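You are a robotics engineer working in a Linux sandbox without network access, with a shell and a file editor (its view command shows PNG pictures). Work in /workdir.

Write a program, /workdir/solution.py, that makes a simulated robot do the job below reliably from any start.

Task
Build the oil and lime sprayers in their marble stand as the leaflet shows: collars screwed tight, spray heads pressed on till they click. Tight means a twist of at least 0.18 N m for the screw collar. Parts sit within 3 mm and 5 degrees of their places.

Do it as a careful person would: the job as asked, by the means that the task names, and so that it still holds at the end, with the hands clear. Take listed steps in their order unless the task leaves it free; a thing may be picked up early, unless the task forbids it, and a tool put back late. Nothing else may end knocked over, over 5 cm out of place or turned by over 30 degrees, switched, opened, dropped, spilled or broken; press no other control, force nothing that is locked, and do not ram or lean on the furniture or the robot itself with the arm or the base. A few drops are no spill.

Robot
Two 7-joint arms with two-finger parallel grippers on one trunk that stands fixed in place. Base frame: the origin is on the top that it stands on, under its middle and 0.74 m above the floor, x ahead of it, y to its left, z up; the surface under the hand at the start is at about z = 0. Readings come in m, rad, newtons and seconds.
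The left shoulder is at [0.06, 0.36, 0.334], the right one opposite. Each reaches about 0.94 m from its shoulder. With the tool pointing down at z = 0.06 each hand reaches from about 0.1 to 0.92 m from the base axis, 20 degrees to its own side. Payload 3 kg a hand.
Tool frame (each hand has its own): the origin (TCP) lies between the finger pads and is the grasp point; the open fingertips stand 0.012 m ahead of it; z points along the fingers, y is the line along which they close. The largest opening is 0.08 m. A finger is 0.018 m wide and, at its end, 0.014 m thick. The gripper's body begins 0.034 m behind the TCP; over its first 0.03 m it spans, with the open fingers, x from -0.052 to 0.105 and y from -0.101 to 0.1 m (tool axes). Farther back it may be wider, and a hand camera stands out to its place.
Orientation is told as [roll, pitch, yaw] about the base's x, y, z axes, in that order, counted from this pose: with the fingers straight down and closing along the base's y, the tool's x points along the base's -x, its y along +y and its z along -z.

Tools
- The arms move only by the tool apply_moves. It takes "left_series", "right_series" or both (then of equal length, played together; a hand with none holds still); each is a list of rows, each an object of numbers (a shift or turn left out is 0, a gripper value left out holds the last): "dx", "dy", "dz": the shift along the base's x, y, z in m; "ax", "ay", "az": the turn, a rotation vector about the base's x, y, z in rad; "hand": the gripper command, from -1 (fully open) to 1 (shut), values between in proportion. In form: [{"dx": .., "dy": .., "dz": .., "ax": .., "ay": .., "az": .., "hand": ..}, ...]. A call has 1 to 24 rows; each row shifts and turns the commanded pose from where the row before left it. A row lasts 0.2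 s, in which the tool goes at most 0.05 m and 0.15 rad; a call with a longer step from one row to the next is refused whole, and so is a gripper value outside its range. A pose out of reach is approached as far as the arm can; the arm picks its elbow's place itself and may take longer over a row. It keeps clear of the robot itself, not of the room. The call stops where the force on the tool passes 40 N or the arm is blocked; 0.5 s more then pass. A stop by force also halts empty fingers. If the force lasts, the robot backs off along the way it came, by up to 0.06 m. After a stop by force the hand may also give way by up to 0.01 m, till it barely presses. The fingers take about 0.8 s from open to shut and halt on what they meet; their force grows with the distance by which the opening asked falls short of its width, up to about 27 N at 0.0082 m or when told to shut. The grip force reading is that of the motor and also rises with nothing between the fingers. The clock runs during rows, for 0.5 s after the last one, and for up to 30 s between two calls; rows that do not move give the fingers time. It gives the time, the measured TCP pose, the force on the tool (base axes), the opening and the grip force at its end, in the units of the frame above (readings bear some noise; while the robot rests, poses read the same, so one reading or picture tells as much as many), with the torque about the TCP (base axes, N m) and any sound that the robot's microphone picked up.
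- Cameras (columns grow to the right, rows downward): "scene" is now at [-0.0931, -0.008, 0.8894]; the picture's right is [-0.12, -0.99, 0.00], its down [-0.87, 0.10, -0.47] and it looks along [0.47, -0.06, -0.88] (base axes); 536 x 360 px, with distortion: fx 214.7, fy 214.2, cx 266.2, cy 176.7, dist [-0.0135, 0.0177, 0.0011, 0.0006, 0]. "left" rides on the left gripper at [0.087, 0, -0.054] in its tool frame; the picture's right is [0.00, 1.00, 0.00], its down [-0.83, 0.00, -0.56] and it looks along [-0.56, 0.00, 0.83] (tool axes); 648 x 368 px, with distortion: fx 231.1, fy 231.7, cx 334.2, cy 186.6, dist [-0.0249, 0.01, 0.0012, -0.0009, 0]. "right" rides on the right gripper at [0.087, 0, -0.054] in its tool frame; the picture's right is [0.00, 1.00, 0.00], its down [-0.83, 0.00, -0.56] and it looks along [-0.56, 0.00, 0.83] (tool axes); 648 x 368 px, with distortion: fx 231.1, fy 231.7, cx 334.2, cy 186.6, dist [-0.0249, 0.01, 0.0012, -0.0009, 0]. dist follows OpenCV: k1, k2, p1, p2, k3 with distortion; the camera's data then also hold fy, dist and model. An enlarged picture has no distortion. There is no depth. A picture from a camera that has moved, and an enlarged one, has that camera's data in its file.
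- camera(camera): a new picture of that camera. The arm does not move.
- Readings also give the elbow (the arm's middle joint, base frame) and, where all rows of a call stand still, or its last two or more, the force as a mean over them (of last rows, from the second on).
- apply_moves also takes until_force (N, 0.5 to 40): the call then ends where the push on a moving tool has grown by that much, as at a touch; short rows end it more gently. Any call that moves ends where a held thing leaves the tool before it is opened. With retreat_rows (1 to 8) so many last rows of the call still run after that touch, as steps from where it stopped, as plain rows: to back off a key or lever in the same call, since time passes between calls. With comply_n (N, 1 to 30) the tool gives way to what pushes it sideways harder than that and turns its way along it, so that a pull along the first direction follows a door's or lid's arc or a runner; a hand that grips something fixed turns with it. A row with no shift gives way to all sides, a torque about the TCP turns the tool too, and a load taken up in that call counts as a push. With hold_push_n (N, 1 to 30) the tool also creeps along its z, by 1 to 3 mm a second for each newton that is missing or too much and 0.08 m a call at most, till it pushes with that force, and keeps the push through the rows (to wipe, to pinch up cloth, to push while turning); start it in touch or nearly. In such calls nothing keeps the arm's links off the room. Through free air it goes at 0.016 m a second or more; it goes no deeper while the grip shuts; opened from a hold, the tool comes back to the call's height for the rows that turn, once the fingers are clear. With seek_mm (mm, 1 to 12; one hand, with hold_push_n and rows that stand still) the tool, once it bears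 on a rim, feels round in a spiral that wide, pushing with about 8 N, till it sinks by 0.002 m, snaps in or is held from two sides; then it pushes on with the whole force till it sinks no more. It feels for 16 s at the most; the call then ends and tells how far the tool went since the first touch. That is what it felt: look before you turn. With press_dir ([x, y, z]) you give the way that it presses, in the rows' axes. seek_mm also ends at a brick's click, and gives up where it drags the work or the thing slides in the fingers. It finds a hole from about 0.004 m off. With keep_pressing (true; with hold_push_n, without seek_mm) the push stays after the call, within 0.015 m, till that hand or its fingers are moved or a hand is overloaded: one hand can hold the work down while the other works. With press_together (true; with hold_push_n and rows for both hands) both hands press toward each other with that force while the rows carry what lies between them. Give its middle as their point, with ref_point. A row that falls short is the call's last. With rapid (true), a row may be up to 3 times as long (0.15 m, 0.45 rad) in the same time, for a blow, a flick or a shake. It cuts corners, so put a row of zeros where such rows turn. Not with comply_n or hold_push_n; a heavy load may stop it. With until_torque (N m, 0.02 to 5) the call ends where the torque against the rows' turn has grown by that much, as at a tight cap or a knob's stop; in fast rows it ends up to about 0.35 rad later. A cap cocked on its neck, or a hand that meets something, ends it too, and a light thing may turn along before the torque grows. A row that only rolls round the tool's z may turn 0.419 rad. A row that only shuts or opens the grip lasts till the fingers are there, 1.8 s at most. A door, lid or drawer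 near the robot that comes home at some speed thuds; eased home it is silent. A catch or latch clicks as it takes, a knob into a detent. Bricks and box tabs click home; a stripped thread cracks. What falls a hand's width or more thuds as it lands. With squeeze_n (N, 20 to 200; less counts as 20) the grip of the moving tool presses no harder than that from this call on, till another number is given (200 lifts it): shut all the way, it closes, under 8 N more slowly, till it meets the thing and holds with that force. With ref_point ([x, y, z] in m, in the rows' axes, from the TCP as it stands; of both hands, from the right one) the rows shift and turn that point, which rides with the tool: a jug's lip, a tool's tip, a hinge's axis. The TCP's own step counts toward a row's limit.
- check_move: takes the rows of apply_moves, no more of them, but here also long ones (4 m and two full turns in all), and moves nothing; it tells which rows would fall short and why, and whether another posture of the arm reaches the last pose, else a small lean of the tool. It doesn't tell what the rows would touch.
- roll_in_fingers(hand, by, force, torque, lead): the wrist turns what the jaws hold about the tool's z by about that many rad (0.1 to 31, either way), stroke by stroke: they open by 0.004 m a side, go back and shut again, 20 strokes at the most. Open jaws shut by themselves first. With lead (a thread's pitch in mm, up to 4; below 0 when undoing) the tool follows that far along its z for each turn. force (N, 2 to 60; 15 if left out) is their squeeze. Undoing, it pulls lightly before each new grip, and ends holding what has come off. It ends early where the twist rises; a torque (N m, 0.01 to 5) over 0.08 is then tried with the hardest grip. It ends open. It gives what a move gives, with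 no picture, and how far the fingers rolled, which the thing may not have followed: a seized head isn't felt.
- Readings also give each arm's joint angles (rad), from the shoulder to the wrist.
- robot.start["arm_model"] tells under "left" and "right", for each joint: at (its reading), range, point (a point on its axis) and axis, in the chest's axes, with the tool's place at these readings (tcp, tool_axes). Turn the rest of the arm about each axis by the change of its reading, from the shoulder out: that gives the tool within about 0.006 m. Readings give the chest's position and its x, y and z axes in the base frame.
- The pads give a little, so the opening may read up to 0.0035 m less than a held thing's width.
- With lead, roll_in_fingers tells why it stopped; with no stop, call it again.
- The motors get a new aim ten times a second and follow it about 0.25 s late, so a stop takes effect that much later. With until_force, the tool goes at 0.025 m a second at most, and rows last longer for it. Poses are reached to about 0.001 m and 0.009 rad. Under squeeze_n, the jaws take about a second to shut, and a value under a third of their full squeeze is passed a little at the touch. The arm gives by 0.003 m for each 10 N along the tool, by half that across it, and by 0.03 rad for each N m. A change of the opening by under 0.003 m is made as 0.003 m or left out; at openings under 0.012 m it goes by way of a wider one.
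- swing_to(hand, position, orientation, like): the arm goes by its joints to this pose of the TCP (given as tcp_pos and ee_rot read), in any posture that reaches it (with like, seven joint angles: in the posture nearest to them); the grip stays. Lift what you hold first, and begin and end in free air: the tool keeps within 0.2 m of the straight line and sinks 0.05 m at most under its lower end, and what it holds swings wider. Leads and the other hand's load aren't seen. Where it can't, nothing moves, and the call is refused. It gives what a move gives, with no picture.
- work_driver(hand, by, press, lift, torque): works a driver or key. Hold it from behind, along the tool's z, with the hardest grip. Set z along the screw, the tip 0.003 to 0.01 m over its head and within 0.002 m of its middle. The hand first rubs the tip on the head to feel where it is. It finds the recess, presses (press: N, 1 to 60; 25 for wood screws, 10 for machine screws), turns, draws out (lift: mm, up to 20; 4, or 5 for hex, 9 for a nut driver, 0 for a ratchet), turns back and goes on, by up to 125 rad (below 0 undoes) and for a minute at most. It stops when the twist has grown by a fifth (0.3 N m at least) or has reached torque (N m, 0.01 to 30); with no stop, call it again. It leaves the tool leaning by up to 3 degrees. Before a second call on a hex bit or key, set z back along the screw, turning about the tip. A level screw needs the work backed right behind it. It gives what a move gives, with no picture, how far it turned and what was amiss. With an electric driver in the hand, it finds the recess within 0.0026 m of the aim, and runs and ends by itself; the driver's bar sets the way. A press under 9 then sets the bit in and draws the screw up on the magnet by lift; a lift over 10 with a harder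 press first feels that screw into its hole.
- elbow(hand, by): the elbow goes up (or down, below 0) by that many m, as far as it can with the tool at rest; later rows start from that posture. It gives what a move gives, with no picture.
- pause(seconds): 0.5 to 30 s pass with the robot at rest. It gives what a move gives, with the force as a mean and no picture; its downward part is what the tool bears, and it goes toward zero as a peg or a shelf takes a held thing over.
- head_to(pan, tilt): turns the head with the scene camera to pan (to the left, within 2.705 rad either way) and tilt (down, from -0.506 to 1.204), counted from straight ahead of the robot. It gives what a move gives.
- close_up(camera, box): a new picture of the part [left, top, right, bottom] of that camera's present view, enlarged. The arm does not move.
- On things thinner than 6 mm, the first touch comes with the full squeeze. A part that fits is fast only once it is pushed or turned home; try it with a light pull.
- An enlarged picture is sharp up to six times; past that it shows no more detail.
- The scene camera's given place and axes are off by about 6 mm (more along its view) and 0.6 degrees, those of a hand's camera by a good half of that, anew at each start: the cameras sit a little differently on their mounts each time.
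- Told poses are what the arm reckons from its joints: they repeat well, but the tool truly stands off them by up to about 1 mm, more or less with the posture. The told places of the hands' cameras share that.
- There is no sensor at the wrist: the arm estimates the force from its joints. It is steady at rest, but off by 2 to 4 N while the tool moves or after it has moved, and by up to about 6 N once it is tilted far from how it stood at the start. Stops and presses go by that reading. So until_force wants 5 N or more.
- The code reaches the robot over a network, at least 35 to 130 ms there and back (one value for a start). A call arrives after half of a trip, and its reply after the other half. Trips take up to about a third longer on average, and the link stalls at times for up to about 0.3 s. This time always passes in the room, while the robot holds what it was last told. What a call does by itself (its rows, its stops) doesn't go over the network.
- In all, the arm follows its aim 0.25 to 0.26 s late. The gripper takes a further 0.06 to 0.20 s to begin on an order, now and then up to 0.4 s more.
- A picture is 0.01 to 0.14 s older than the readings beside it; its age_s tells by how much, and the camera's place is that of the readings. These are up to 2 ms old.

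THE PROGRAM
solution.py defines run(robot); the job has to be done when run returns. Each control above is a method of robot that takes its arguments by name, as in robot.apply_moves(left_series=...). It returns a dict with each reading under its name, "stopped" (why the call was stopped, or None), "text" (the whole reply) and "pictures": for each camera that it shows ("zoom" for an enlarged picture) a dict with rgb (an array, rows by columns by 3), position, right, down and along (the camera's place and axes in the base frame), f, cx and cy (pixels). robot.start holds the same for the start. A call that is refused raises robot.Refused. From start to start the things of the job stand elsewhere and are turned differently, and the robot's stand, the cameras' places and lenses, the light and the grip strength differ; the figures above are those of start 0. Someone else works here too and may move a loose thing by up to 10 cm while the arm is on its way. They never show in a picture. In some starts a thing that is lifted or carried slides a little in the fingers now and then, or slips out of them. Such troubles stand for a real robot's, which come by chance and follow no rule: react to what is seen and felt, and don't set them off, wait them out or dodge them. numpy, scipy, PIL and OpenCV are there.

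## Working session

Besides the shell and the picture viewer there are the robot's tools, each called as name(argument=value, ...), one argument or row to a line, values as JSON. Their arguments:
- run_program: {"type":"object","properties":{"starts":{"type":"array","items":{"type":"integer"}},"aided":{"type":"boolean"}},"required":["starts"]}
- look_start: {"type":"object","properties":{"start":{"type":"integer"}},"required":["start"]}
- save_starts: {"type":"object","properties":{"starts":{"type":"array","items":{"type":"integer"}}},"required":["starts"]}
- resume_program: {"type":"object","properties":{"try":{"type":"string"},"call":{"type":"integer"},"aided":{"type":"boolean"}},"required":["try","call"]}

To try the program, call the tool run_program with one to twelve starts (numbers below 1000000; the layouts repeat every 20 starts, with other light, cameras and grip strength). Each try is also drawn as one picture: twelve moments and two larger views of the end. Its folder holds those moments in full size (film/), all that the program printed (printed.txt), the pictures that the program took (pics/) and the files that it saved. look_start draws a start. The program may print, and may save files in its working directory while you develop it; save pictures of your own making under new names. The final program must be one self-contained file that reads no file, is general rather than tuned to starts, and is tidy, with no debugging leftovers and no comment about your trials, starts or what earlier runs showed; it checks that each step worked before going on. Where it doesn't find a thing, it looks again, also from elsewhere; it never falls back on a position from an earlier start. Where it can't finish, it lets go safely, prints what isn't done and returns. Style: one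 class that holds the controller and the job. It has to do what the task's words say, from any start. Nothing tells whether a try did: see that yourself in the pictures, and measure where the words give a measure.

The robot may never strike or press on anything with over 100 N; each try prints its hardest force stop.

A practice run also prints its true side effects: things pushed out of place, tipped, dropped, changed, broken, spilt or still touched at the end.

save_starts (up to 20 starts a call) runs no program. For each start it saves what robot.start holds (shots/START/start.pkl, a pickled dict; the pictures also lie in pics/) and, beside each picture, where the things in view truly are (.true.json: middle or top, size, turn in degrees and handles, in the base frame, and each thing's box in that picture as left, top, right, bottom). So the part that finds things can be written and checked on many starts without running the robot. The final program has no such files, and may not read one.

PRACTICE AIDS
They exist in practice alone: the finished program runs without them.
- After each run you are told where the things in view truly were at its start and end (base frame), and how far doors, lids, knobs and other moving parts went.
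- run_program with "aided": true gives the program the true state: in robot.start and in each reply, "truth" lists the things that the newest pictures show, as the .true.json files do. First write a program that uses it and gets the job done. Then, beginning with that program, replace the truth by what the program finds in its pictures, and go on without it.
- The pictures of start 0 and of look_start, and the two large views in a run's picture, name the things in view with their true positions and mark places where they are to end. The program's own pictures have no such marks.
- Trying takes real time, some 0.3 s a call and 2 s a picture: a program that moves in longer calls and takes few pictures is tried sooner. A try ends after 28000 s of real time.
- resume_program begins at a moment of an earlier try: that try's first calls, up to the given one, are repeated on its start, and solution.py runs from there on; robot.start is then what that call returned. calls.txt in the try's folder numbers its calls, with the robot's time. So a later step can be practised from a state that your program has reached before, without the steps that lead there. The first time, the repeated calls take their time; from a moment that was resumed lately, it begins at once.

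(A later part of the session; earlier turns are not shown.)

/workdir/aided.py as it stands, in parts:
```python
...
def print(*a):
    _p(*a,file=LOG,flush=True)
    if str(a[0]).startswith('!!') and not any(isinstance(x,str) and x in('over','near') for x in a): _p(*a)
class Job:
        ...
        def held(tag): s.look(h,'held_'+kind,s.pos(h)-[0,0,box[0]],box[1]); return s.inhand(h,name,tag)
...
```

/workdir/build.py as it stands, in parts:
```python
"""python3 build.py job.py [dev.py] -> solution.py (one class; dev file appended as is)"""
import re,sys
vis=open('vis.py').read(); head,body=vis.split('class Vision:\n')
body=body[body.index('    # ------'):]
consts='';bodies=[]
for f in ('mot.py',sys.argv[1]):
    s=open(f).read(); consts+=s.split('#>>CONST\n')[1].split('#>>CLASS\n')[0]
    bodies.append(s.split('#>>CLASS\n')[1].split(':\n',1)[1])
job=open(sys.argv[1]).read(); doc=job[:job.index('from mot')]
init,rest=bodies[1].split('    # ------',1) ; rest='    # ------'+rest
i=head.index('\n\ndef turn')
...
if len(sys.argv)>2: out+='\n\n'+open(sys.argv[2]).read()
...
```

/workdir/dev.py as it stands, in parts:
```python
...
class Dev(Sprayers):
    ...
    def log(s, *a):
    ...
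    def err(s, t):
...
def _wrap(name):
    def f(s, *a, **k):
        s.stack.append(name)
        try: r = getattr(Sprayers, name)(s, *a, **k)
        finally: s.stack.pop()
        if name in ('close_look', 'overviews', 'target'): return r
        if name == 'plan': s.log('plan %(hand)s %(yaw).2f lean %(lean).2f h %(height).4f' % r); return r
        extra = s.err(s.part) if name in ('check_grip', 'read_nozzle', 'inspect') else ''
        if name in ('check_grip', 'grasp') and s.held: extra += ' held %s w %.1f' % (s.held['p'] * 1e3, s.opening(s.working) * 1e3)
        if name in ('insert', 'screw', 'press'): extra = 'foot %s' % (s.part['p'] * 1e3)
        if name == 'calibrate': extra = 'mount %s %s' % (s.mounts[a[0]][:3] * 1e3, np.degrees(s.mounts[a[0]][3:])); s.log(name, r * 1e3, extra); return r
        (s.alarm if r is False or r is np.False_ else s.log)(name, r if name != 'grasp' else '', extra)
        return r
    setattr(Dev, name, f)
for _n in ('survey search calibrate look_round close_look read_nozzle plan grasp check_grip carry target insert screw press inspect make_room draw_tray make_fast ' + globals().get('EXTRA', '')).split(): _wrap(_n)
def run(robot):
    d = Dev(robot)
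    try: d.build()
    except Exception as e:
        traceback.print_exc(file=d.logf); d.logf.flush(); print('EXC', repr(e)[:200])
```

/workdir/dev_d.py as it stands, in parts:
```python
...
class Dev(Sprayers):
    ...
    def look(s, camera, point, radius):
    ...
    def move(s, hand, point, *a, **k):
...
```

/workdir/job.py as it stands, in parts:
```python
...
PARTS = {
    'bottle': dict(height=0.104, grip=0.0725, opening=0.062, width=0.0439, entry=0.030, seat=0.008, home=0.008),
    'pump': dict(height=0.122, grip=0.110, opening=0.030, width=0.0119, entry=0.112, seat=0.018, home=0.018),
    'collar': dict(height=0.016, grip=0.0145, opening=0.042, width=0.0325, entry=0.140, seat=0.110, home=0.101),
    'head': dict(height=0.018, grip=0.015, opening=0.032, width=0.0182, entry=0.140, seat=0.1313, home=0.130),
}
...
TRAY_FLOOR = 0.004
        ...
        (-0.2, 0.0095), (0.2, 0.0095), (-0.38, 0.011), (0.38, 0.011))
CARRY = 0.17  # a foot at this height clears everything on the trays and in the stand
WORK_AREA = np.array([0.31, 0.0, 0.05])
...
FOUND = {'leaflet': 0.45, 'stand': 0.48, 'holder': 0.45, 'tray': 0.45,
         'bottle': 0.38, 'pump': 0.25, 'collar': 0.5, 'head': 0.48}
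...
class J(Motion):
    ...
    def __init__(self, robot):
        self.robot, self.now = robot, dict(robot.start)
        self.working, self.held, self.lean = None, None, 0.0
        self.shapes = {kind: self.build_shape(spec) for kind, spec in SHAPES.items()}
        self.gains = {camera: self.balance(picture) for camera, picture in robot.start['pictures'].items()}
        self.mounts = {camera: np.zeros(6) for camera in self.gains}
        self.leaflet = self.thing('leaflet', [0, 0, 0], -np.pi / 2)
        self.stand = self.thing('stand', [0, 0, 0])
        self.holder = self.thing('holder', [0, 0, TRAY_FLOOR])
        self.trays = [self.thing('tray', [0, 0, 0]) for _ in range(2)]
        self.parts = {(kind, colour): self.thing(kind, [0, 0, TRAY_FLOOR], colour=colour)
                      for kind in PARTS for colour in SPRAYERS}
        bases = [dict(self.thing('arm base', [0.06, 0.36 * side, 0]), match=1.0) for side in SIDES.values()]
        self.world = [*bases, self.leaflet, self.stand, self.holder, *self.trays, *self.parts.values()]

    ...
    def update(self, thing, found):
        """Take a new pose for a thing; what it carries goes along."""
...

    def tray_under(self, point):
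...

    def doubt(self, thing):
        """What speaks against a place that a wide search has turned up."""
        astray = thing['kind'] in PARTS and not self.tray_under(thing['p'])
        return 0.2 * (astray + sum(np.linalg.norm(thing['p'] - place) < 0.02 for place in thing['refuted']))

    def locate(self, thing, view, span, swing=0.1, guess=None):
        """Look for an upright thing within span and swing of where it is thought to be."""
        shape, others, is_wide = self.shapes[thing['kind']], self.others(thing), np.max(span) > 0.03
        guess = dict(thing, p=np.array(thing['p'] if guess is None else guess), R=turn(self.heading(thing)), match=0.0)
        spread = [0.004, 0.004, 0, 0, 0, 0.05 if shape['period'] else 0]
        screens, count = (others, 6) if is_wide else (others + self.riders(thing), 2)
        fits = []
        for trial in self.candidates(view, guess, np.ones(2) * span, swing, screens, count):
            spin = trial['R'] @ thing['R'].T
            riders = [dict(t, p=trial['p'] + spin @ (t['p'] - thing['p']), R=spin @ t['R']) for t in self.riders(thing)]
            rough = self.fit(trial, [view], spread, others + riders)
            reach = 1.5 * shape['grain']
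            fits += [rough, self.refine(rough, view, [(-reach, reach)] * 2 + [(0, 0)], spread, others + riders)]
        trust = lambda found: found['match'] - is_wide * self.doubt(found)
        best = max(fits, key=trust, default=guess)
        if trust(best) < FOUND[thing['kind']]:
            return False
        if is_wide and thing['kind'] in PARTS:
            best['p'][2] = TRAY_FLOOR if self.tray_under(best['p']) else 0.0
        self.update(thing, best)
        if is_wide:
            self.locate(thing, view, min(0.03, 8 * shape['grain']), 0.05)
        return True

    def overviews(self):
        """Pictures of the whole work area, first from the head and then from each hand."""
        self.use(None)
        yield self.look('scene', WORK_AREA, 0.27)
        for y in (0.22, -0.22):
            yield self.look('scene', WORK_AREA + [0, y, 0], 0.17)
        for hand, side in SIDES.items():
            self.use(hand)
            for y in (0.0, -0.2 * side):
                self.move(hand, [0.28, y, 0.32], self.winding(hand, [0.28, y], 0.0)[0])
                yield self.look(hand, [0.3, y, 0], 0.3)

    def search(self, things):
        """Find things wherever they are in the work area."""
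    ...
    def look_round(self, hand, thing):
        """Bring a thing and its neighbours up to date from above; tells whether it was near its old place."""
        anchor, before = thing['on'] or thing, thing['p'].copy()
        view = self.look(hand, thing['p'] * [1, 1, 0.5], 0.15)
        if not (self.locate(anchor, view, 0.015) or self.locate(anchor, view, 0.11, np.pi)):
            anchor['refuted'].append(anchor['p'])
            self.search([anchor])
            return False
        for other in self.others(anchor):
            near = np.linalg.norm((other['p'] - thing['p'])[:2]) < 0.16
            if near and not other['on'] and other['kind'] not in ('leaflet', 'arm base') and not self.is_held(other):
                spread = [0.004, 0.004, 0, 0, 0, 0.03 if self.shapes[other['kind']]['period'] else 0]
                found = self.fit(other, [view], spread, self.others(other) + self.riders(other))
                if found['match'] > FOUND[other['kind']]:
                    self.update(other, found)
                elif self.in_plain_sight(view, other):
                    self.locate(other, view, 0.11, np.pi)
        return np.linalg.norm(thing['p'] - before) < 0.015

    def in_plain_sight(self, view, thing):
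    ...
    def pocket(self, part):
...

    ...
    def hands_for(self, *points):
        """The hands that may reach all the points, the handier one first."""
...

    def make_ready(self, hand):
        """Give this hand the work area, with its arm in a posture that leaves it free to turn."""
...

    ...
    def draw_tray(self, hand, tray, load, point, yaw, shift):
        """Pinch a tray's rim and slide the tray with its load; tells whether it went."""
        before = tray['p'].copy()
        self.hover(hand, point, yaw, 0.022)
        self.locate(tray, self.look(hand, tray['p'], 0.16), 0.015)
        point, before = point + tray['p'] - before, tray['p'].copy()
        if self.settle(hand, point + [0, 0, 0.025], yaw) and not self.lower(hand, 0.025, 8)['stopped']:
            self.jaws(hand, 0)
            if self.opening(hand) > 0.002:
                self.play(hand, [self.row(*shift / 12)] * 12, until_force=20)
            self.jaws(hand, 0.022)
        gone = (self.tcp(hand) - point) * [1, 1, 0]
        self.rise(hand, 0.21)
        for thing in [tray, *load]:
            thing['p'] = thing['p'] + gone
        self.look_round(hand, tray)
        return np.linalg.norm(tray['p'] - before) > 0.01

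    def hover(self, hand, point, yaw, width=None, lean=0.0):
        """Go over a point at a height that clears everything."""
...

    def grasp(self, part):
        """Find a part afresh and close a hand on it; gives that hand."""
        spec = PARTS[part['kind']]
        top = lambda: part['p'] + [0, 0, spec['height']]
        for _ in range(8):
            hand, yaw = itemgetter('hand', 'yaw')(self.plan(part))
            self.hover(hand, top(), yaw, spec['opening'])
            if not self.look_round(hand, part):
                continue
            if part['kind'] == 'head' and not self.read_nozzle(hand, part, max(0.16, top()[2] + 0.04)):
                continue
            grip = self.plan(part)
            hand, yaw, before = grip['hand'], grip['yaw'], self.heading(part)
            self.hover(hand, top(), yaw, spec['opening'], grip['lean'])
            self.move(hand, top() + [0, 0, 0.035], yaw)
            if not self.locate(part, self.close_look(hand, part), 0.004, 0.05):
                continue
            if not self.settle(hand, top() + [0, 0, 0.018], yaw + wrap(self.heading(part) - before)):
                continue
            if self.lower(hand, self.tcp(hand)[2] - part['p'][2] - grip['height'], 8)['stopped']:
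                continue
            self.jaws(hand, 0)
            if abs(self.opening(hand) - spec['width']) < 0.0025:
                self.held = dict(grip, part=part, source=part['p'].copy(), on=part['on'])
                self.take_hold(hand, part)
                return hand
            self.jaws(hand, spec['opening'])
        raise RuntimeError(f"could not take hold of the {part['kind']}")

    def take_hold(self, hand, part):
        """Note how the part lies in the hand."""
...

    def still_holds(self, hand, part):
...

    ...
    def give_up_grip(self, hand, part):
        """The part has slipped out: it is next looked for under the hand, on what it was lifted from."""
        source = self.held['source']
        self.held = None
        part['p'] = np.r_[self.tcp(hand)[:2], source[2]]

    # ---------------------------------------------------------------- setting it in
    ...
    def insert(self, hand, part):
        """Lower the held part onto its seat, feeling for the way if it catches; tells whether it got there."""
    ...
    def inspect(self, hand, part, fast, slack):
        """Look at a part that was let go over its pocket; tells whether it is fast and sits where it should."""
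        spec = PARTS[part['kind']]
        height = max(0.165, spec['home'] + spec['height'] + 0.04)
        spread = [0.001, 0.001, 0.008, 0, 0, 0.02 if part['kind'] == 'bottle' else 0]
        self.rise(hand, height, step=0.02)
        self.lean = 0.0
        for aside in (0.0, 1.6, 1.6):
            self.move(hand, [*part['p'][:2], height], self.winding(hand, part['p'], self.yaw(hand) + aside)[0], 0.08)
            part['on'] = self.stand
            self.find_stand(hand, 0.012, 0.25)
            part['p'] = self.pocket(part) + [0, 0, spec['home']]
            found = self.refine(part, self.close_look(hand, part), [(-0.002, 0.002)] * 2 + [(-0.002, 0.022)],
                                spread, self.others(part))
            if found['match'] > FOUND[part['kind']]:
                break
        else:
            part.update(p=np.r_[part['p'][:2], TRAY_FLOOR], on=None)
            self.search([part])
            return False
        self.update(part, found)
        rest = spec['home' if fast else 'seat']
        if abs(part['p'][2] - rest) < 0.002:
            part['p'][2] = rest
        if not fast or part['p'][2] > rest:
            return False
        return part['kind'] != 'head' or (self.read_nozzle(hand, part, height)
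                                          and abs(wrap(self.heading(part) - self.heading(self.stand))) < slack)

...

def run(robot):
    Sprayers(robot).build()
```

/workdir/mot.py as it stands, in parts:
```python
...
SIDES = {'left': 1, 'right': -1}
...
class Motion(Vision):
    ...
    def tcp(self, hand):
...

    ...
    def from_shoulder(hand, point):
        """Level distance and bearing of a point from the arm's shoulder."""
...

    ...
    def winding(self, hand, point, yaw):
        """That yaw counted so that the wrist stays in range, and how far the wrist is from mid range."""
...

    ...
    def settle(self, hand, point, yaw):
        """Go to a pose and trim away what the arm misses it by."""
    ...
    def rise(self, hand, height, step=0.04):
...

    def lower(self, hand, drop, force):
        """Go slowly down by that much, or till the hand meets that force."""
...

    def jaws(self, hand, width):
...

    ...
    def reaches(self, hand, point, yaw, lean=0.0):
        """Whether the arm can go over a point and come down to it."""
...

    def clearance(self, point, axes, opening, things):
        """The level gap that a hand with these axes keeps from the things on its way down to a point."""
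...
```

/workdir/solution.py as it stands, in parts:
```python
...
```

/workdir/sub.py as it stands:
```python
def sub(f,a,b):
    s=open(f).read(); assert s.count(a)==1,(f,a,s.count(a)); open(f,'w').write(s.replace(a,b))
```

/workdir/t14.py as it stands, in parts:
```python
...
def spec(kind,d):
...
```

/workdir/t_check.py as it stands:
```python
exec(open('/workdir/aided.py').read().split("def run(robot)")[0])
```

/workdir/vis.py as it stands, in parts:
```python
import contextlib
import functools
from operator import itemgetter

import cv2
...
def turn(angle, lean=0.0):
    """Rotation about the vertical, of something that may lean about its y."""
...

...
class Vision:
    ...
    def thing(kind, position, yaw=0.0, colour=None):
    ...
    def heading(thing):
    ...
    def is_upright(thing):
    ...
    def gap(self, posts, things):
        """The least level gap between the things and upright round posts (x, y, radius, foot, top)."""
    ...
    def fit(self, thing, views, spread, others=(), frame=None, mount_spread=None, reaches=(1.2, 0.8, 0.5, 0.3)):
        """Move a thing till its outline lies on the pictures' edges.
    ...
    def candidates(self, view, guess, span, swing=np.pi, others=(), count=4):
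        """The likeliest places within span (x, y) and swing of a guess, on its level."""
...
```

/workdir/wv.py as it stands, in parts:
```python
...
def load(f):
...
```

```bash
cd /workdir && cat > /tmp/e.py <<'EOF'
import sys; sys.path.insert(0,'/workdir')
from sub import sub
sub('job.py', """CARRY = 0.17""", """# How a bottle may come to rest after a fall: its tilt, and the level that it rests on.
TIPPED = ((1.57, 0.004), (1.57, 0.03), (1.15, 0.004), (0.8, 0.006), (0.45, 0.008))
TIPPED_SPREAD = [0.004, 0.004, 0.006, 0.1, 0.1, 0.1]
CARRY = 0.17""")
sub('job.py', """        self.working, self.held, self.lean = None, None, 0.0
""", """        self.working, self.held, self.lean, self.has_dropped = None, None, 0.0, False
""")
sub('job.py', """        astray = thing['kind'] in PARTS and not self.tray_under(thing['p'])
        return 0.2 * (astray + sum(""", """        astray = (thing['kind'] in PARTS and not self.tray_under(thing['p'])) if self.is_upright(thing) else 0.4
        return 0.2 * (astray + sum(""")
sub('job.py', '''"""Look for an upright thing within span and swing of where it is thought to be."""''',
 '''"""Look for a thing within span and swing of where it is thought to be."""''')
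sub('job.py', """        trust = lambda found""", """        if is_wide and self.has_dropped and thing['kind'] == 'bottle':
            fits += self.tipped_fits(thing, view, guess['p'], span)
        trust = lambda found""")
sub('job.py', """        if is_wide and thing['kind'] in PARTS:
            best['p'][2] = TRAY_FLOOR if self.tray_under(best['p']) else 0.0
        self.update(thing, best)
        if is_wide:
            self.locate(thing, view, min(0.03, 8 * shape['grain']), 0.05)
        return True
""", """        self.update(thing, best)
        if is_wide and self.is_upright(thing):
            if thing['kind'] in PARTS:
                thing['p'][2] = self.floor_under(thing['p'])
            self.locate(thing, view, min(0.03, 8 * shape['grain']), 0.05)
        return True

    def tipped_fits(self, bottle, view, middle, span):
        \"\"\"Fits of a bottle that leans or lies with its middle within span of that point.\"\"\"
        others, fits = self.others(bottle), []
        for tilt, level in TIPPED:
            axes = turn(0, tilt)
            foot = np.r_[(middle - axes @ self.shapes['bottle']['waist'])[:2], level + 0.022 * np.sin(tilt)]
            fits += [self.fit(trial, [view], TIPPED_SPREAD, others)
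                     for trial in self.candidates(view, dict(bottle, p=foot, R=axes), np.ones(2) * span, np.pi, others, 2)]
        return fits
""")
sub('job.py', """    def doubt(self, thing):""", """    def floor_under(self, point):
        return TRAY_FLOOR if self.tray_under(point) else 0.0

    def doubt(self, thing):""")
sub('job.py', """        return np.linalg.norm(thing['p'] - before) < 0.015
""", """        return np.linalg.norm(thing['p'] - before) < 0.015 and self.is_upright(thing)
""")
sub('job.py', """        for _ in range(8):
            hand, yaw = itemgetter""", """        for _ in range(10):
            if not self.is_upright(part):
                self.stand_up(part)
            hand, yaw = itemgetter""")
sub('job.py', """        source = self.held['source']
        self.held = None
        part['p'] = np.r_[self.tcp(hand)[:2], source[2]]
""", """        part.update(p=np.r_[self.tcp(hand)[:2], self.held['source'][2]], R=turn(self.heading(part)))
        self.held, self.has_dropped = None, True

    # ---------------------------------------------------------------- standing up a bottle that has tipped over

    def study(self, bottle):
        \"\"\"Fit a tipped bottle to views from two sides; tells whether they bear it out.\"\"\"
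        middle, views = bottle['p'] + bottle['R'] @ self.shapes['bottle']['waist'], []
        for hand in self.hands_for(middle)[:1]:
            self.make_ready(hand)
            for aside in (-0.9, 0.9):
                self.hover(hand, middle, self.from_shoulder(hand, middle)[1] + aside - SIDES[hand] * np.pi / 4, 0.08)
                views.append(self.look(hand, middle, 0.085))
        trials = [bottle, *(trial for view in views for trial in self.tipped_fits(bottle, view, middle, 0.035))]
        fits = [self.fit(trial, views, TIPPED_SPREAD, self.others(bottle)) for trial in trials if views]
        best = max(fits, key=itemgetter('match'), default=dict(bottle, match=0.0))
        if best['match'] < FOUND['bottle']:
            bottle['refuted'].append(bottle['p'])
            return False
        self.update(bottle, best)
        return not self.is_upright(bottle)

    def tipped_grip(self, bottle):
        \"\"\"A grip across a tipped bottle, if any, and the lean that the hand then needs to hold it upright.\"\"\"
        axis, others = bottle['R'][:, 2], self.others(bottle)
        tilt, bearing = np.arccos(axis[2]), np.arctan2(axis[1], axis[0])
        for higher, share, way in itertools.product((0.004, 0.01), (0.5, 0.65, 0.35, 0.8, 0.2), (1, -1)):
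            point = bottle['p'] + PARTS['bottle']['grip'] * axis + [0, 0, higher]
            yaw, lean = bearing + (way < 0) * np.pi, way * share * tilt
            if self.clearance(point, turn(yaw, lean), 0.07, others) > 0.001:
                for hand in self.hands_for(point):
                    self.make_ready(hand)
                    yaw = self.winding(hand, point, yaw)[0]
                    if self.reaches(hand, point, yaw, lean):
                        return dict(hand=hand, point=point, yaw=yaw, lean=lean, upright=lean - way * tilt)
        return None

    def set_downs(self, hand, bottle):
        \"\"\"Places and yaws for the leaning hand to stand the held bottle on a free spot, the nearest first.\"\"\"
        others, start = self.others(bottle), self.tcp(hand)
        spots = [np.array([x, y, self.floor_under([x, y, 0])])
                 for x in np.arange(0.18, 0.42, 0.02) for y in np.arange(-0.32, 0.33, 0.02)]
        for spot in sorted(spots, key=lambda spot: np.linalg.norm(spot - start) + 0.2 * (spot[2] == 0)):
            posts = np.array([[*spot[:2], radius, level, 1] for radius, level in ((0.036, 0), (0.06, 0.055), (0.08, 0.115))])
            if self.gap(posts, others) < 0 or hand not in self.hands_for(spot):
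                continue
            outward = self.from_shoulder(hand, spot)[1] + (self.lean > 0) * np.pi
            for aside in (0, 0.8, -0.8, 1.6, -1.6):
                yaw = self.winding(hand, spot, outward + aside)[0]
                point = spot - turn(yaw, self.lean) @ self.held['p']
                if (self.clearance(point, turn(yaw, self.lean), 0.07, others) > 0.005
                        and self.reaches(hand, point, yaw, self.lean)):
                    yield point, yaw

    def stand_up(self, bottle):
        \"\"\"Take a tipped bottle with the hand leaning one way, and set it down upright with it leaning the other.\"\"\"
        grip = self.study(bottle) and self.tipped_grip(bottle)
        if grip:
            hand, point, yaw = itemgetter('hand', 'point', 'yaw')(grip)
            self.hover(hand, point, yaw, 0.07, grip['lean'])
            if self.settle(hand, point + [0, 0, 0.05], yaw) and not self.lower(hand, 0.05, 8)['stopped']:
                if self.close_on(hand, bottle, dict(grip, height=PARTS['bottle']['grip'])):
                    self.set_upright(hand, bottle)
        bottle.update(p=np.r_[bottle['p'][:2], self.floor_under(bottle['p'])], R=turn(self.heading(bottle)))

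    def set_upright(self, hand, bottle):
        height = CARRY + self.held['height']
        self.held['p'][1] = 0.0
        self.rise(hand, height, step=0.02)
        self.lean = self.held['upright']
        for point, yaw in self.set_downs(hand, bottle):
            if self.move(hand, [*point[:2], height], yaw, step=0.03) and self.move(hand, point + [0, 0, 0.025], yaw, step=0.02):
                self.lower(hand, 0.035, 7)
                self.jaws(hand, 0.07)
                self.held = None
                self.rise(hand, 0.21, step=0.02)
                return
            self.rise(hand, height, step=0.02)
        raise RuntimeError('found no spot to stand the bottle on')
""")
sub('job.py', """            self.jaws(hand, 0)
            if abs(self.opening(hand) - spec['width']) < 0.0025:
                self.held = dict(grip, part=part, source=part['p'].copy(), on=part['on'])
                self.take_hold(hand, part)
                return hand
            self.jaws(hand, spec['opening'])
        raise RuntimeError(f"could not take hold of the {part['kind']}")
""", """            if self.close_on(hand, part, grip):
                return hand
        raise RuntimeError(f"could not take hold of the {part['kind']}")

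    def close_on(self, hand, part, grip):
        \"\"\"Shut the jaws, and open them again unless they read the part's width; tells whether they hold it.\"\"\"
        opening = self.opening(hand)
        self.jaws(hand, 0)
        if abs(self.opening(hand) - PARTS[part['kind']]['width']) > 0.0025:
            self.jaws(hand, opening)
            return False
        self.held = dict(grip, part=part, source=part['p'].copy(), on=part['on'])
        self.take_hold(hand, part)
        return True
""")
sub('job.py', """            part.update(p=np.r_[part['p'][:2], TRAY_FLOOR], on=None)
            self.search([part])
""", """            part.update(p=np.r_[part['p'][:2], TRAY_FLOOR], on=None)
            self.has_dropped = True
            self.search([part])
""")
sub('vis.py', "import functools\n", "import functools\nimport itertools\n")
EOF
python3 /tmp/e.py; cat dev_d.py | head -40
```

```text
import pickle, time, traceback
np.set_printoptions(precision=1, suppress=True, linewidth=200)
class Dev(Sprayers):
    def __init__(s, robot):
        s.logf = open('log.txt', 'w'); s.n = 0; s.stack = []; s.truth = []; s.part = None
        Sprayers.__init__(s, robot)
    def log(s, *a):
        print('%6.1f' % s.now['clock'], ' ' * len(s.stack) + ' '.join(map(str, a)), file=s.logf, flush=True)
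    def alarm(s, *a):
        s.log('!!', *a); print('%.0f' % s.now['clock'], s.part and s.part['kind'], *a[:1], end='; ')
    def act(s, control, **k):
        r = Sprayers.act(s, control, **k)
        x = [l for l in r['text'].split('\n') if not l.startswith(('left', 'right', 'chest', 'head pan', 'clock', 'stops so'))]
        if control in ('close_up', 'camera'): s.truth = r.get('truth') or []
        elif x: s.log('msg', control, [l[:75] for l in x], 'F', np.array(r[(s.working or 'left') + '_contact_force']))
        return r
    def true(s, t):
        nm = {'bottle': {'yellow': 'oil', 'green': 'lime'}.get(t['colour']), 'head': t['colour']}.get(t['kind'], '')
        c = [u for u in s.truth if u['name'].endswith(t['kind']) and nm in u['name']]
        if not c: return None
        return min(c, key=lambda u: np.linalg.norm(np.subtract(u['centre'][:2], t['p'][:2])))
    def err(s, t):
        u = s.true(t); base = '%s/%s at %s %.0fdeg m%.2f' % (t['kind'], (t['colour'] or '-')[0], t['p'] * 1e3, np.degrees(s.heading(t)), t['match'])
        if not u: return base
        per = {'head': 360}.get(t['kind'], SHAPES[t['kind']]['period'])
        e = (t['p'] - [*u['centre'][:2], u['foot_top_z'][0]]) * 1e3
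        return base + ' ERR %s %s%s' % (e, '%.1f' % wrap(np.degrees(s.heading(t)) - u['yaw'], per) if per else '', ' TILT %s' % u['tilt'] if u['tilt'] else '')
    def look(s, camera, point, radius):
        v = Sprayers.look(s, camera, point, radius); s.n += 1
        pic = s.now['pictures']['zoom']; st = {k: x for k, x in s.now.items() if k not in ('pictures', 'text', 'truth', 'arm_model')}
        name = '%03d_%s_%s' % (s.n, s.stack[-1] if s.stack[-1] != 'close_look' else s.stack[-2] + 'C', s.part['kind'] if s.part else camera)
        W = [dict(t, on=None, target=t is s.part, onidx=next((i for i, u in enumerate(s.world) if u is t['on']), None)) for t in s.world]
        pickle.dump(dict(pic={k: x for k, x in pic.items() if k != 'rgb'}, png=cv2.imencode('.png', pic['rgb'])[1], st=st, truth=s.truth, camera=camera,
                         world=W, mounts={k: m.copy() for k, m in s.mounts.items()}, blockers=v['blockers']), open('w' + name + '.pkl', 'wb'))
        s.log('look', name); return v
    def update(s, t, found):
        Sprayers.update(s, t, found); s.log('upd', s.err(t))
    def locate(s, t, *a, **k):
        ok = Sprayers.locate(s, t, *a, **k)
        if not ok: s.log('NOT LOCATED', s.err(t), a[1:])
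```

```bash
cd /workdir && python3 - <<'EOF'
d=open('dev.py').read()
d=d.replace("draw_tray make_fast '","draw_tray make_fast study stand_up tipped_grip set_upright close_on '")
d=d.replace("""        e = (t['p'] - [*u['centre'][:2], u['foot_top_z'][0]]) * 1e3
""","""        if u['tilt'] > 10 or not s.is_upright(t):
            a = t['R'][:, 2]
            return base + ' TIPPED est %.0f az %.0f true %s midERR %s' % (np.degrees(np.arccos(a[2])), np.degrees(np.arctan2(a[1], a[0])), u['tilt'], (t['p'] + a * u['size'][2] / 2 - u['centre']) * 1e3)
        e = (t['p'] - [*u['centre'][:2], u['foot_top_z'][0]]) * 1e3
""")
d=d.replace("""        if name == 'plan':""","""        if name == 'tipped_grip': s.log(name, r); return r
        if name == 'plan':""")
open('dev.py','w').write(d)
f=d.replace("def run(robot):","""class Topple(Dev):
    done = ()
    def carry(s, hand, part):
        if part['colour'] in s.done: return Dev.carry(s, hand, part)
        s.done += (part['colour'],)
        rng = np.random.default_rng(int(abs(s.robot.start['pictures']['scene']['f']) * 1e4) + len(s.done))
        s.rise(hand, 0.245, step=0.02)
        if not s.still_holds(hand, part): return False
        at_stand = rng.random() < 0.4
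        for _ in range(60):
            foot = (s.pocket(part) + [0, 0, 0.045] if at_stand else s.held['source'] + [0, 0, 0.025]) + np.r_[rng.uniform(-0.015, 0.015, 2), 0]
            yaw = s.winding(hand, foot, rng.uniform(-np.pi, np.pi))[0]; lean = 0.55
            if not at_stand and np.cos(yaw) < -0.6: continue
            point = foot - turn(yaw, lean) @ s.held['p']
            if s.clearance(point, turn(yaw, lean), 0.07, s.others(part)) > 0.003 and s.reaches(hand, point, yaw, lean): break
        s.lean = lean; s.move(hand, [*point[:2], 0.245], yaw); s.move(hand, point, yaw, step=0.02)
        s.jaws(hand, 0.08); s.rise(hand, 0.21); s.lean = 0.0; s.move(hand, [*(foot[:2]), 0.21], yaw); s.jaws(hand, 0)
        s.log('TOPPLED', at_stand, np.degrees(yaw)); return False
    def act(s, control, **k):
        if control == 'apply_moves' and s.stack[-1:] == ['set_upright'] and k.get('until_force'):
            s.stack.append('peek'); s.look(s.working, s.tcp(s.working), 0.1); s.stack.pop(); s.log('PEEK', s.err(s.part))
        return Dev.act(s, control, **k)
    def install(s, part):
        if part['kind'] == 'bottle': Dev.install(s, part)
def run(robot):""").replace("d = Dev(robot)","d = Topple(robot)")
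open('dev_f.py','w').write(f)
EOF
python3 build.py job.py dev_f.py
```

```text
1386 lines
```

run_program(
  starts=[1,2,3,6],
  aided=true,
)

```text
start 1: the program ran to its end; ended at 178 s after 92 calls; force stops 0; side effects: none; picture: runs/051_start1/film.png
truly, at the start (base frame, m): marble stand middle [0.288, -0.035, 0.015], turned -14.0 degrees; oil sprayer bottle middle [0.365, 0.27, 0.056], turned -90.0 degrees; spray pump middle [0.357, -0.166, 0.074], turned -87.0 degrees; lime juice bottle middle [0.365, 0.18, 0.056], turned -90.0 degrees; spray pump middle [0.36, -0.238, 0.074], turned -87.0 degrees; screw collar middle [0.266, -0.167, 0.012], turned -87.0 degrees; yellow spray head middle [0.277, 0.185, 0.013], turned -90.0 degrees; screw collar middle [0.27, -0.246, 0.012], turned -87.0 degrees; green spray head middle [0.277, 0.265, 0.013], turned -90.0 degrees; sprayer leaflet middle [0.57, -0.005, 0.133], turned -81.0 degrees; pump holder middle [0.358, -0.202, 0.056], turned -87.0 degrees; orange napkin middle [0.464, -0.425, 0.019], its own corners [[0.526, -0.39, 0.018], [0.559, -0.511, 0.021], [0.444, -0.545, 0.001], [0.387, -0.32, 0.001]], 38% lying open; black tray middle [0.313, -0.204, 0.007], turned -87.0 degrees; grey tray middle [0.325, 0.225, 0.007], turned -90.0 degrees
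truly, at the end (base frame, m): marble stand middle [0.288, -0.035, 0.015], turned -14.0 degrees; oil sprayer bottle middle [0.396, 0.283, 0.032], turned -90.0 degrees; spray pump middle [0.357, -0.166, 0.074], turned -87.0 degrees; lime juice bottle middle [0.365, 0.18, 0.056], turned -90.0 degrees; spray pump middle [0.36, -0.238, 0.074], turned -87.0 degrees; screw collar middle [0.266, -0.167, 0.012], turned -87.0 degrees; yellow spray head middle [0.277, 0.185, 0.013], turned -90.0 degrees; screw collar middle [0.27, -0.246, 0.012], turned -87.0 degrees; green spray head middle [0.277, 0.265, 0.013], turned -90.0 degrees
111 bottle look_round; Stopped: found no spot to stand the bottle on.
Not done: oil bottle, lime bottle, oil pump, lime pump, oil collar, lime collar, oil head, lime head.

start 2: the program ran to its end; ended at 183 s after 91 calls; force stops 0; side effects: none; picture: runs/051_start2/film.png
truly, at the start (base frame, m): marble stand middle [0.293, 0.024, 0.015], turned -7.0 degrees; oil sprayer bottle middle [0.351, 0.253, 0.056], turned -81.0 degrees; spray pump middle [0.365, -0.167, 0.074], turned -92.0 degrees; lime juice bottle middle [0.365, 0.164, 0.056], turned -81.0 degrees; spray pump middle [0.363, -0.239, 0.074], turned -92.0 degrees; screw collar middle [0.275, -0.161, 0.012], turned -92.0 degrees; yellow spray head middle [0.277, 0.155, 0.013], turned -81.0 degrees; screw collar middle [0.273, -0.241, 0.012], turned -92.0 degrees; green spray head middle [0.265, 0.234, 0.013], turned -81.0 degrees; orange napkin middle [0.464, -0.425, 0.019], its own corners [[0.526, -0.39, 0.018], [0.559, -0.511, 0.021], [0.444, -0.545, 0.001], [0.387, -0.32, 0.001]], 38% lying open; pump holder middle [0.364, -0.203, 0.056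], turned -92.0 degrees; sprayer leaflet middle [0.577, -0.003, 0.133], turned -93.0 degrees; black tray middle [0.319, -0.202, 0.007], turned -92.0 degrees; grey tray middle [0.318, 0.203, 0.007], turned -81.0 degrees
truly, at the end (base frame, m): marble stand middle [0.293, 0.024, 0.015], turned -7.0 degrees; oil sprayer bottle middle [0.442, 0.339, 0.022], turned 26.0 degrees; spray pump middle [0.365, -0.167, 0.074], turned -92.0 degrees; lime juice bottle middle [0.365, 0.164, 0.056], turned -81.0 degrees; spray pump middle [0.363, -0.239, 0.074], turned -92.0 degrees; screw collar middle [0.275, -0.161, 0.012], turned -92.0 degrees; yellow spray head middle [0.277, 0.155, 0.013], turned -81.0 degrees; screw collar middle [0.273, -0.241, 0.012], turned -92.0 degrees; green spray head middle [0.264, 0.234, 0.013], turned -81.0 degrees
112 bottle look_round; Stopped: found no spot to stand the bottle on.
Not done: oil bottle, lime bottle, oil pump, lime pump, oil collar, lime collar, oil head, lime head.

start 3: the program ran to its end; ended at 333 s after 161 calls; force stops 0; side effects: none; picture: runs/051_start3/film.png
truly, at the start (base frame, m): marble stand middle [0.327, -0.002, 0.015], turned -156.0 degrees; oil sprayer bottle middle [0.365, 0.238, 0.056], turned -95.0 degrees; spray pump middle [0.36, -0.162, 0.074], turned -83.0 degrees; lime juice bottle middle [0.357, 0.148, 0.056], turned -95.0 degrees; spray pump middle [0.369, -0.233, 0.074], turned -83.0 degrees; screw collar middle [0.27, -0.169, 0.012], turned -83.0 degrees; yellow spray head middle [0.27, 0.16, 0.013], turned -95.0 degrees; screw collar middle [0.28, -0.248, 0.012], turned -83.0 degrees; green spray head middle [0.277, 0.24, 0.013], turned -95.0 degrees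; sprayer leaflet middle [0.559, -0.058, 0.133], turned -94.0 degrees; pump holder middle [0.364, -0.198, 0.056], turned -83.0 degrees; grey tray middle [0.321, 0.196, 0.007], turned -95.0 degrees; orange napkin middle [0.464, -0.425, 0.019], its own corners [[0.526, -0.39, 0.018], [0.559, -0.511, 0.021], [0.444, -0.545, 0.001], [0.387, -0.32, 0.001]], 38% lying open; black tray middle [0.319, -0.203, 0.007], turned -83.0 degrees
truly, at the end (base frame, m): marble stand middle [0.327, -0.002, 0.015], turned -156.0 degrees; oil sprayer bottle middle [0.36, 0.013, 0.06], turned -67.0 degrees; spray pump middle [0.36, -0.162, 0.074], turned -83.0 degrees; lime juice bottle middle [0.344, 0.191, 0.056], turned 145.0 degrees; spray pump middle [0.369, -0.233, 0.074], turned -83.0 degrees; screw collar middle [0.27, -0.169, 0.012], turned -83.0 degrees; yellow spray head middle [0.275, 0.16, 0.013], turned -95.0 degrees; screw collar middle [0.28, -0.248, 0.012], turned -83.0 degrees; green spray head middle [0.281, 0.239, 0.013], turned -95.0 degrees
120 bottle look_round; 265 bottle look_round; Stopped: found no spot to stand the bottle on.
Not done: lime bottle, oil pump, lime pump, oil collar, lime collar, oil head, lime head.

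start 6: the program ran to its end; ended at 511 s after 296 calls; force stops 0; side effects: none; picture: runs/051_start6/film.png
truly, at the start (base frame, m): marble stand middle [0.345, 0.11, 0.015], turned -14.0 degrees; oil sprayer bottle middle [0.365, 0.32, 0.056], turned -90.0 degrees; spray pump middle [0.371, -0.116, 0.074], turned -89.0 degrees; lime juice bottle middle [0.365, 0.23, 0.056], turned -90.0 degrees; spray pump middle [0.373, -0.188, 0.074], turned -89.0 degrees; screw collar middle [0.281, -0.114, 0.012], turned -89.0 degrees; yellow spray head middle [0.277, 0.235, 0.013], turned -90.0 degrees; screw collar middle [0.283, -0.194, 0.012], turned -89.0 degrees; green spray head middle [0.277, 0.315, 0.013], turned -90.0 degrees; pump holder middle [0.372, -0.152, 0.056], turned -89.0 degrees; sprayer leaflet middle [0.563, 0.118, 0.133], turned -86.0 degrees; black tray middle [0.327, -0.153, 0.007], turned -89.0 degrees; grey tray middle [0.325, 0.275, 0.007], turned -90.0 degrees; orange napkin middle [0.464, -0.375, 0.019], its own corners [[0.526, -0.34, 0.018], [0.559, -0.461, 0.021], [0.444, -0.495, 0.001], [0.387, -0.27, 0.001]], 38% lying open
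truly, at the end (base frame, m): marble stand middle [0.345, 0.11, 0.015], turned -14.0 degrees; oil sprayer bottle middle [0.309, 0.119, 0.06], turned 76.0 degrees; spray pump middle [0.371, -0.116, 0.074], turned -89.0 degrees; lime juice bottle middle [0.424, 0.191, 0.035], turned 56.0 degrees; spray pump middle [0.373, -0.188, 0.074], turned -89.0 degrees; screw collar middle [0.281, -0.114, 0.012], turned -89.0 degrees; yellow spray head middle [0.277, 0.235, 0.013], turned -91.0 degrees; screw collar middle [0.283, -0.194, 0.012], turned -89.0 degrees; green spray head middle [0.278, 0.315, 0.013], turned -91.0 degrees
111 bottle look_round; 267 bottle look_round; 289 bottle look_round; 314 bottle look_round; 339 bottle look_round; 365 bottle look_round; 391 bottle look_round; 417 bottle look_round; 442 bottle look_round; 468 bottle look_round; 494 bottle look_round; Stopped: could not take hold of the bottle.
Not done: lime bottle, oil pump, lime pump, oil collar, lime collar, oil head, lime head.
```

```bash
cd /workdir; for s in 1 2 3; do echo "--- $s"; awk '/TOPPLED/{h=1} h' runs/051_start$s/log.txt | grep -v "look \|upd tray\|upd holder\|upd collar\|upd pump\|upd head\|upd stand" | cut -c1-210 | head -34; done
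```

```text
--- 1
 109.6 TOPPLED False 2.9680864674784693
 109.6  plan right 0.06 lean 0.00 h 0.0725
 111.4   NOT LOCATED bottle/y at [352.4 282.2   4. ] 3deg m0.77 TIPPED est 0 az 0 true 81 midERR [-59.6  -3.8  22. ] (0.015,)
 111.4   upd bottle/y at [362.4 283.8  25.3] -53deg m0.60 TIPPED est 89 az 2 true 81 midERR [ 2.3 -0.4 -7.9]
 111.4   upd bottle/g at [365.6 179.6   4. ] 0deg m0.68 ERR [ 0.6 -0.4 -0. ] 0.0
 111.4  !! look_round False 
 124.2    park right 0.65 0.04
 132.5    upd bottle/y at [360.4 284.4  25.2] 7deg m0.60 TIPPED est 81 az 3 true 81 midERR [-0.3  0.9 -0.7]
 132.5   study True 
 132.5   tipped_grip {'hand': 'left', 'point': array([0.4, 0.3, 0. ]), 'yaw': np.float64(0.04783618658010891), 'lean': np.float64(0.2827431456407965), 'upright': np.float64(-1.130972582563186)}
 147.9   close_on True 
 154.1 SHORT left [360.4 284.4 242.5] [391.5 286.5 242.4] (np.float64(0.04783618658010891),) 0.05
 169.8 msg apply_moves ['stopped in row 16 (left hand): the force on the tool changed by as much as '] F [ 0.5 -0.2  0.1]
 178.3 park left 1.91 0.00
--- 2
 108.3 TOPPLED False 23.56932287481561
 108.3  plan right 1.98 lean 0.00 h 0.0725
 112.0   NOT LOCATED bottle/y at [358.3 245.1   4. ] 24deg m0.82 TIPPED est 0 az 0 true 105 midERR [-74.7 -57.9  28. ] (0.015,)
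 112.0   upd bottle/y at [472.1 307.3  18.3] -172deg m0.51 TIPPED est 76 az -173 true 105 midERR [-11.1  -1.5   2.6]
 112.0  !! look_round False 
 126.4    park right 0.98 0.00
 134.4    upd bottle/y at [383.1 296.3  41.5] -170deg m0.65 TIPPED est 105 az 7 true 105 midERR [ 0.  -0.4  0.3]
 134.4   study True 
 134.4   tipped_grip {'hand': 'left', 'point': array([0.5, 0.3, 0. ]), 'yaw': np.float64(0.12543519110503287), 'lean': np.float64(0.6394593659106307), 'upright': np.float64(-1.1875673938340285)}
 154.0   close_on True 
 161.0 SHORT left [383.1 296.3 242.5] [405.  299.4 242.2] (np.float64(0.12543519110503287),) 0.12
 183.1 park left 1.89 0.01
--- 3
 118.4 TOPPLED True 176.41018188640732
 118.4  plan right 3.08 lean 0.00 h 0.0725
 119.7   NOT LOCATED bottle/y at [366.1  19.2   4. ] 86deg m0.77 TIPPED est 0 az 0 true 90 midERR [50.1 10.2  4. ] (0.015,)
 119.7   upd bottle/y at [365.7  20.8  52.5] 84deg m0.70 TIPPED est 91 az -167 true 90 midERR [-0.8 -0.3 -0.3]
 119.7   upd bottle/g at [357.  146.9   4. ] -5deg m0.65 ERR [-0.  -1.1  0. ] 0.3
 119.7  !! look_round False 
 135.2    upd bottle/y at [365.1  21.3  51.8] 113deg m0.60 TIPPED est 90 az -165 true 90 midERR [-1.1 -1.2 -0.1]
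 135.2   study True 
 135.2   tipped_grip {'hand': 'right', 'point': array([0.3, 0. , 0.1]), 'yaw': np.float64(3.404894711971414), 'lean': np.float64(0.7848676727269616), 'upright': np.float64(-0.7848676727269616)}
 152.9   close_on True 
 167.4    PEEK bottle/y at [260.1  60.8  25.3] 64deg m0.60 ERR [0.1 0.8 1.3] -0.5 TILT 1
 170.6    msg apply_moves ['stopped in row 12 (right hand): the force on the tool changed by as much as'] F [-3.5 -3.7  6.6]
 174.3   set_upright None 
 174.3  stand_up None 
 181.4   park right 1.39 0.32
 181.4  plan right 2.70 lean 0.00 h 0.0725
 188.9   upd bottle/y at [259.9  59.4   0. ] 65deg m0.78 ERR [-0.1 -1.6  0. ] 0.1
 188.9   upd bottle/g at [357.2 146.7   4. ] -5deg m0.64 ERR [ 0.2 -1.3  0. ] 0.0
 188.9  look_round True 
 197.4   park right 1.03 0.01
 197.4  plan right 2.71 lean 0.00 h 0.0725
 204.3  upd bottle/y at [259.7  59.4   0. ] 65deg m0.81 ERR [-0.3 -1.6  0. ] -0.2
 211.8  close_on True 
 211.8 grasp   held [  0.4   0.1 -71.1] w 44.0
 214.8  check_grip True bottle/y at [258.3  59.9 170.2] 64deg m0.63 ERR [-1.7 -0.1 -0.8] 0.3 TILT 1 held [  1.7   0.2 -72.5] w 44.0
 218.0  check_grip True bottle/y at [359.8  10.4 170.6] 115deg m0.67 ERR [-1.2 -1.6 -0.4] 0.9 TILT 1 held [  1.5   0.7 -72.1] w 44.0
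 218.0 carry True 
 225.7  msg apply_moves ['stopped in row 14 (right hand): the force on the tool changed by as much as'] F [-1.   0.  -0.8]
 225.7 insert True foot [359.6  11.4   7.2]
 225.7 make_fast True 
 230.0  upd bottle/y at [360.1  11.5   8.2] 114deg m0.72 ERR [ 0.1 -1.5  0.2] 0.6
 230.0 inspect True bottle/y at [360.1  11.5   8. ] 114deg m0.72 ERR [ 0.1 -1.5  0. ] 0.6
 230.0 ==== bottle green
 230.0  plan right 1.48 lean 0.00 h 0.0725
```

```bash
cd /workdir && awk '/TOPPLED/{h=1} h' runs/051_start6/log.txt | grep -v "look \|upd tray\|upd holder\|upd collar\|upd pump\|upd head\|upd stand" | cut -c1-210 | head -42
```

```text
 104.7 TOPPLED True 194.19879065922984
 104.7  plan right 0.24 lean 0.00 h 0.0725
 111.3   NOT LOCATED bottle/y at [303.8 126.2   4. ] 104deg m0.79 TIPPED est 0 az 0 true 105 midERR [ 96.8 -38.8  28. ] (0.015,)
 111.3   upd bottle/y at [182.7 137.   15.5] 48deg m0.62 TIPPED est 73 az 48 true 105 midERR [8.7 9.3 2.6]
 111.3  !! look_round False 
 124.8    upd bottle/y at [238.5 200.7  37.3] 47deg m0.67 TIPPED est 104 az -131 true 105 midERR [-1.4 -2.6 -3.2]
 124.8   study True 
 124.8   tipped_grip {'hand': 'right', 'point': array([0.2, 0.1, 0. ]), 'yaw': np.float64(4.0032343153147405), 'lean': np.float64(0.9061750314753456), 'upright': np.float64(-0.9061750314753456)}
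 131.6   SHORT right [192.6 147.3 210. ] [205.8 163.1 209.4] (np.float64(4.0032343153147405), 0.07) 3.29
 143.7   close_on True 
 158.5    PEEK bottle/y at [199.6  59.6  24.4] 164deg m0.67 ERR [-2.4  0.6  5.4] 0.9 TILT 1
 161.3    msg apply_moves ['stopped in row 11 (right hand): the force on the tool changed by as much as'] F [ 2.3 -0.4  0.5]
 164.9   set_upright None 
 164.9  stand_up None 
 164.9  plan right 1.29 lean 0.00 h 0.0725
 170.1   upd bottle/y at [202.3  58.1   0. ] 164deg m0.79 ERR [-0.7  0.1  0. ] -0.4
 170.1  look_round True 
 170.1  plan right -0.29 lean 0.00 h 0.0725
 175.3  upd bottle/y at [203.5  58.3   0. ] 164deg m0.80 ERR [0.5 0.3 0. ] -0.4
 184.4  close_on True 
 184.4 grasp   held [  0.4  -0.1 -71.9] w 43.9
 187.4  check_grip True bottle/y at [204.2  59.5 170.7] 165deg m0.76 ERR [ 1.2  0.5 -0.3] 0.5 TILT 1 held [  1.2   1.1 -72.6] w 43.9
 189.8  check_grip True bottle/y at [311.  118.6 168.9] 165deg m0.78 ERR [ 2.  -0.4 -1.1] -0.0 TILT 1 held [  1.5   0.9 -72.8] w 43.9
 189.8 carry True 
 198.8  msg apply_moves ['stopped in row 14 (right hand): the force on the tool changed by as much as'] F [ 0.   0.  -1.9]
 198.8 insert True foot [310.9 119.5   7.3]
 198.8 make_fast True 
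 203.0  upd bottle/y at [310.2 119.3   7.5] 166deg m0.74 ERR [ 1.2  0.3 -0.5] -0.1
 203.0 inspect True bottle/y at [310.2 119.3   8. ] 166deg m0.74 ERR [1.2 0.3 0. ] -0.1
 203.0 ==== bottle green
 203.0  plan right 3.14 lean 0.00 h 0.0725
 211.7   upd bottle/g at [364.8 229.    4. ] -1deg m0.73 ERR [-0.2 -2.  -0. ] -0.6
 211.7  look_round True 
 224.6   park right 1.28 0.00
 224.6  plan right 3.13 lean 0.00 h 0.0725
 232.5  upd bottle/g at [365.3 229.1   4. ] -1deg m0.80 ERR [ 0.3 -1.9 -0. ] -0.9
 239.7  close_on True 
 239.7 grasp   held [  0.9   0.2 -72.5] w 43.9
 260.2 TOPPLED False -37.96028631317598
 260.2  plan right 2.48 lean 0.00 h 0.0725
 266.7   NOT LOCATED bottle/g at [363.5 235.4   4. ] 142deg m0.80 TIPPED est 0 az 0 true 90 midERR [-60.5  44.4  21. ] (0.015,)
 266.7   upd bottle/g at [379.4 219.2  35.3] 157deg m0.80 TIPPED est 93 az -34 true 90 midERR [-1.5 -0.9 -2.3]
```

```bash
cd /workdir && awk '/TOPPLED False/{h=1} h' runs/051_start6/log.txt | grep -v "look \|upd tray\|upd holder\|upd collar\|upd pump\|upd head\|upd stand" | cut -c1-170 | sed -n 4,12p; python3 - <<'EOF'
import pickle,numpy as np
np.set_printoptions(precision=3,suppress=True)
s=pickle.load(open('/workdir/shots/0/start.pkl','rb')); m=s['arm_model']['right']
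print(type(m), m.keys() if isinstance(m,dict) else '')
for k,v in m.items():
    if k=='joints':
        for j in v: print(np.array(j['point'])-m['tcp'], np.array(j['axis']), j['range'])
EOF
```

```text
 266.7   upd bottle/g at [379.4 219.2  35.3] 157deg m0.80 TIPPED est 93 az -34 true 90 midERR [-1.5 -0.9 -2.3]
 266.7  !! look_round False 
 280.2    upd bottle/g at [380.6 220.2  34.9] 66deg m0.62 TIPPED est 91 az -35 true 90 midERR [-0.6 -0.3 -0.6]
 280.2   study True 
 280.2   tipped_grip None
 280.2  stand_up None 
 280.2  plan right 4.29 lean 0.00 h 0.0725
 288.7   NOT LOCATED bottle/g at [380.6 220.2   4. ] 66deg m0.62 TIPPED est 0 az 0 true 90 midERR [-43.4  29.2  21. ] (0.015,)
 288.7   upd bottle/g at [381.8 218.8  35.2] 158deg m0.70 TIPPED est 91 az -35 true 90 midERR [ 0.6 -1.6 -0.5]
<class 'dict'> dict_keys(['at', 'range', 'point', 'axis', 'slides', 'tcp', 'tool_axes'])
```

```bash
cd /workdir && python3 - <<'EOF'
import pickle,numpy as np
np.set_printoptions(precision=3,suppress=True)
s=pickle.load(open('/workdir/shots/0/start.pkl','rb')); m=s['arm_model']['right']
print(np.array(m['point'])-m['tcp']); print(np.array(m['axis'])); print(m['range'])
EOF
grep -n "def study" job.py; grep -n "# -----.* setting it in" job.py
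```

```text
[[-0.457  0.096  0.057]
 [-0.457  0.096  0.057]
 [-0.51   0.107  0.368]
 [-0.431  0.091  0.382]
 [-0.087  0.019  0.207]
 [-0.087  0.019  0.207]
 [-0.     0.     0.1  ]]
[[ 0.     0.     1.   ]
 [ 0.211  0.978  0.   ]
 [-0.168  0.036  0.985]
 [ 0.204  0.979 -0.001]
 [ 0.764 -0.16  -0.625]
 [ 0.202  0.979 -0.004]
 [ 0.002 -0.004 -1.   ]]
[[-2.86234, 2.86234], [-1.72788, 1.72788], [-2.86234, 2.86234], [0.10472, 3.03687], [-2.86234, 2.86234], [-0.57596, 3.12414], [-3.64774, 2.07694]]
477:    def study(self, bottle):
552:    # ---------------------------------------------------------------- setting it in
```

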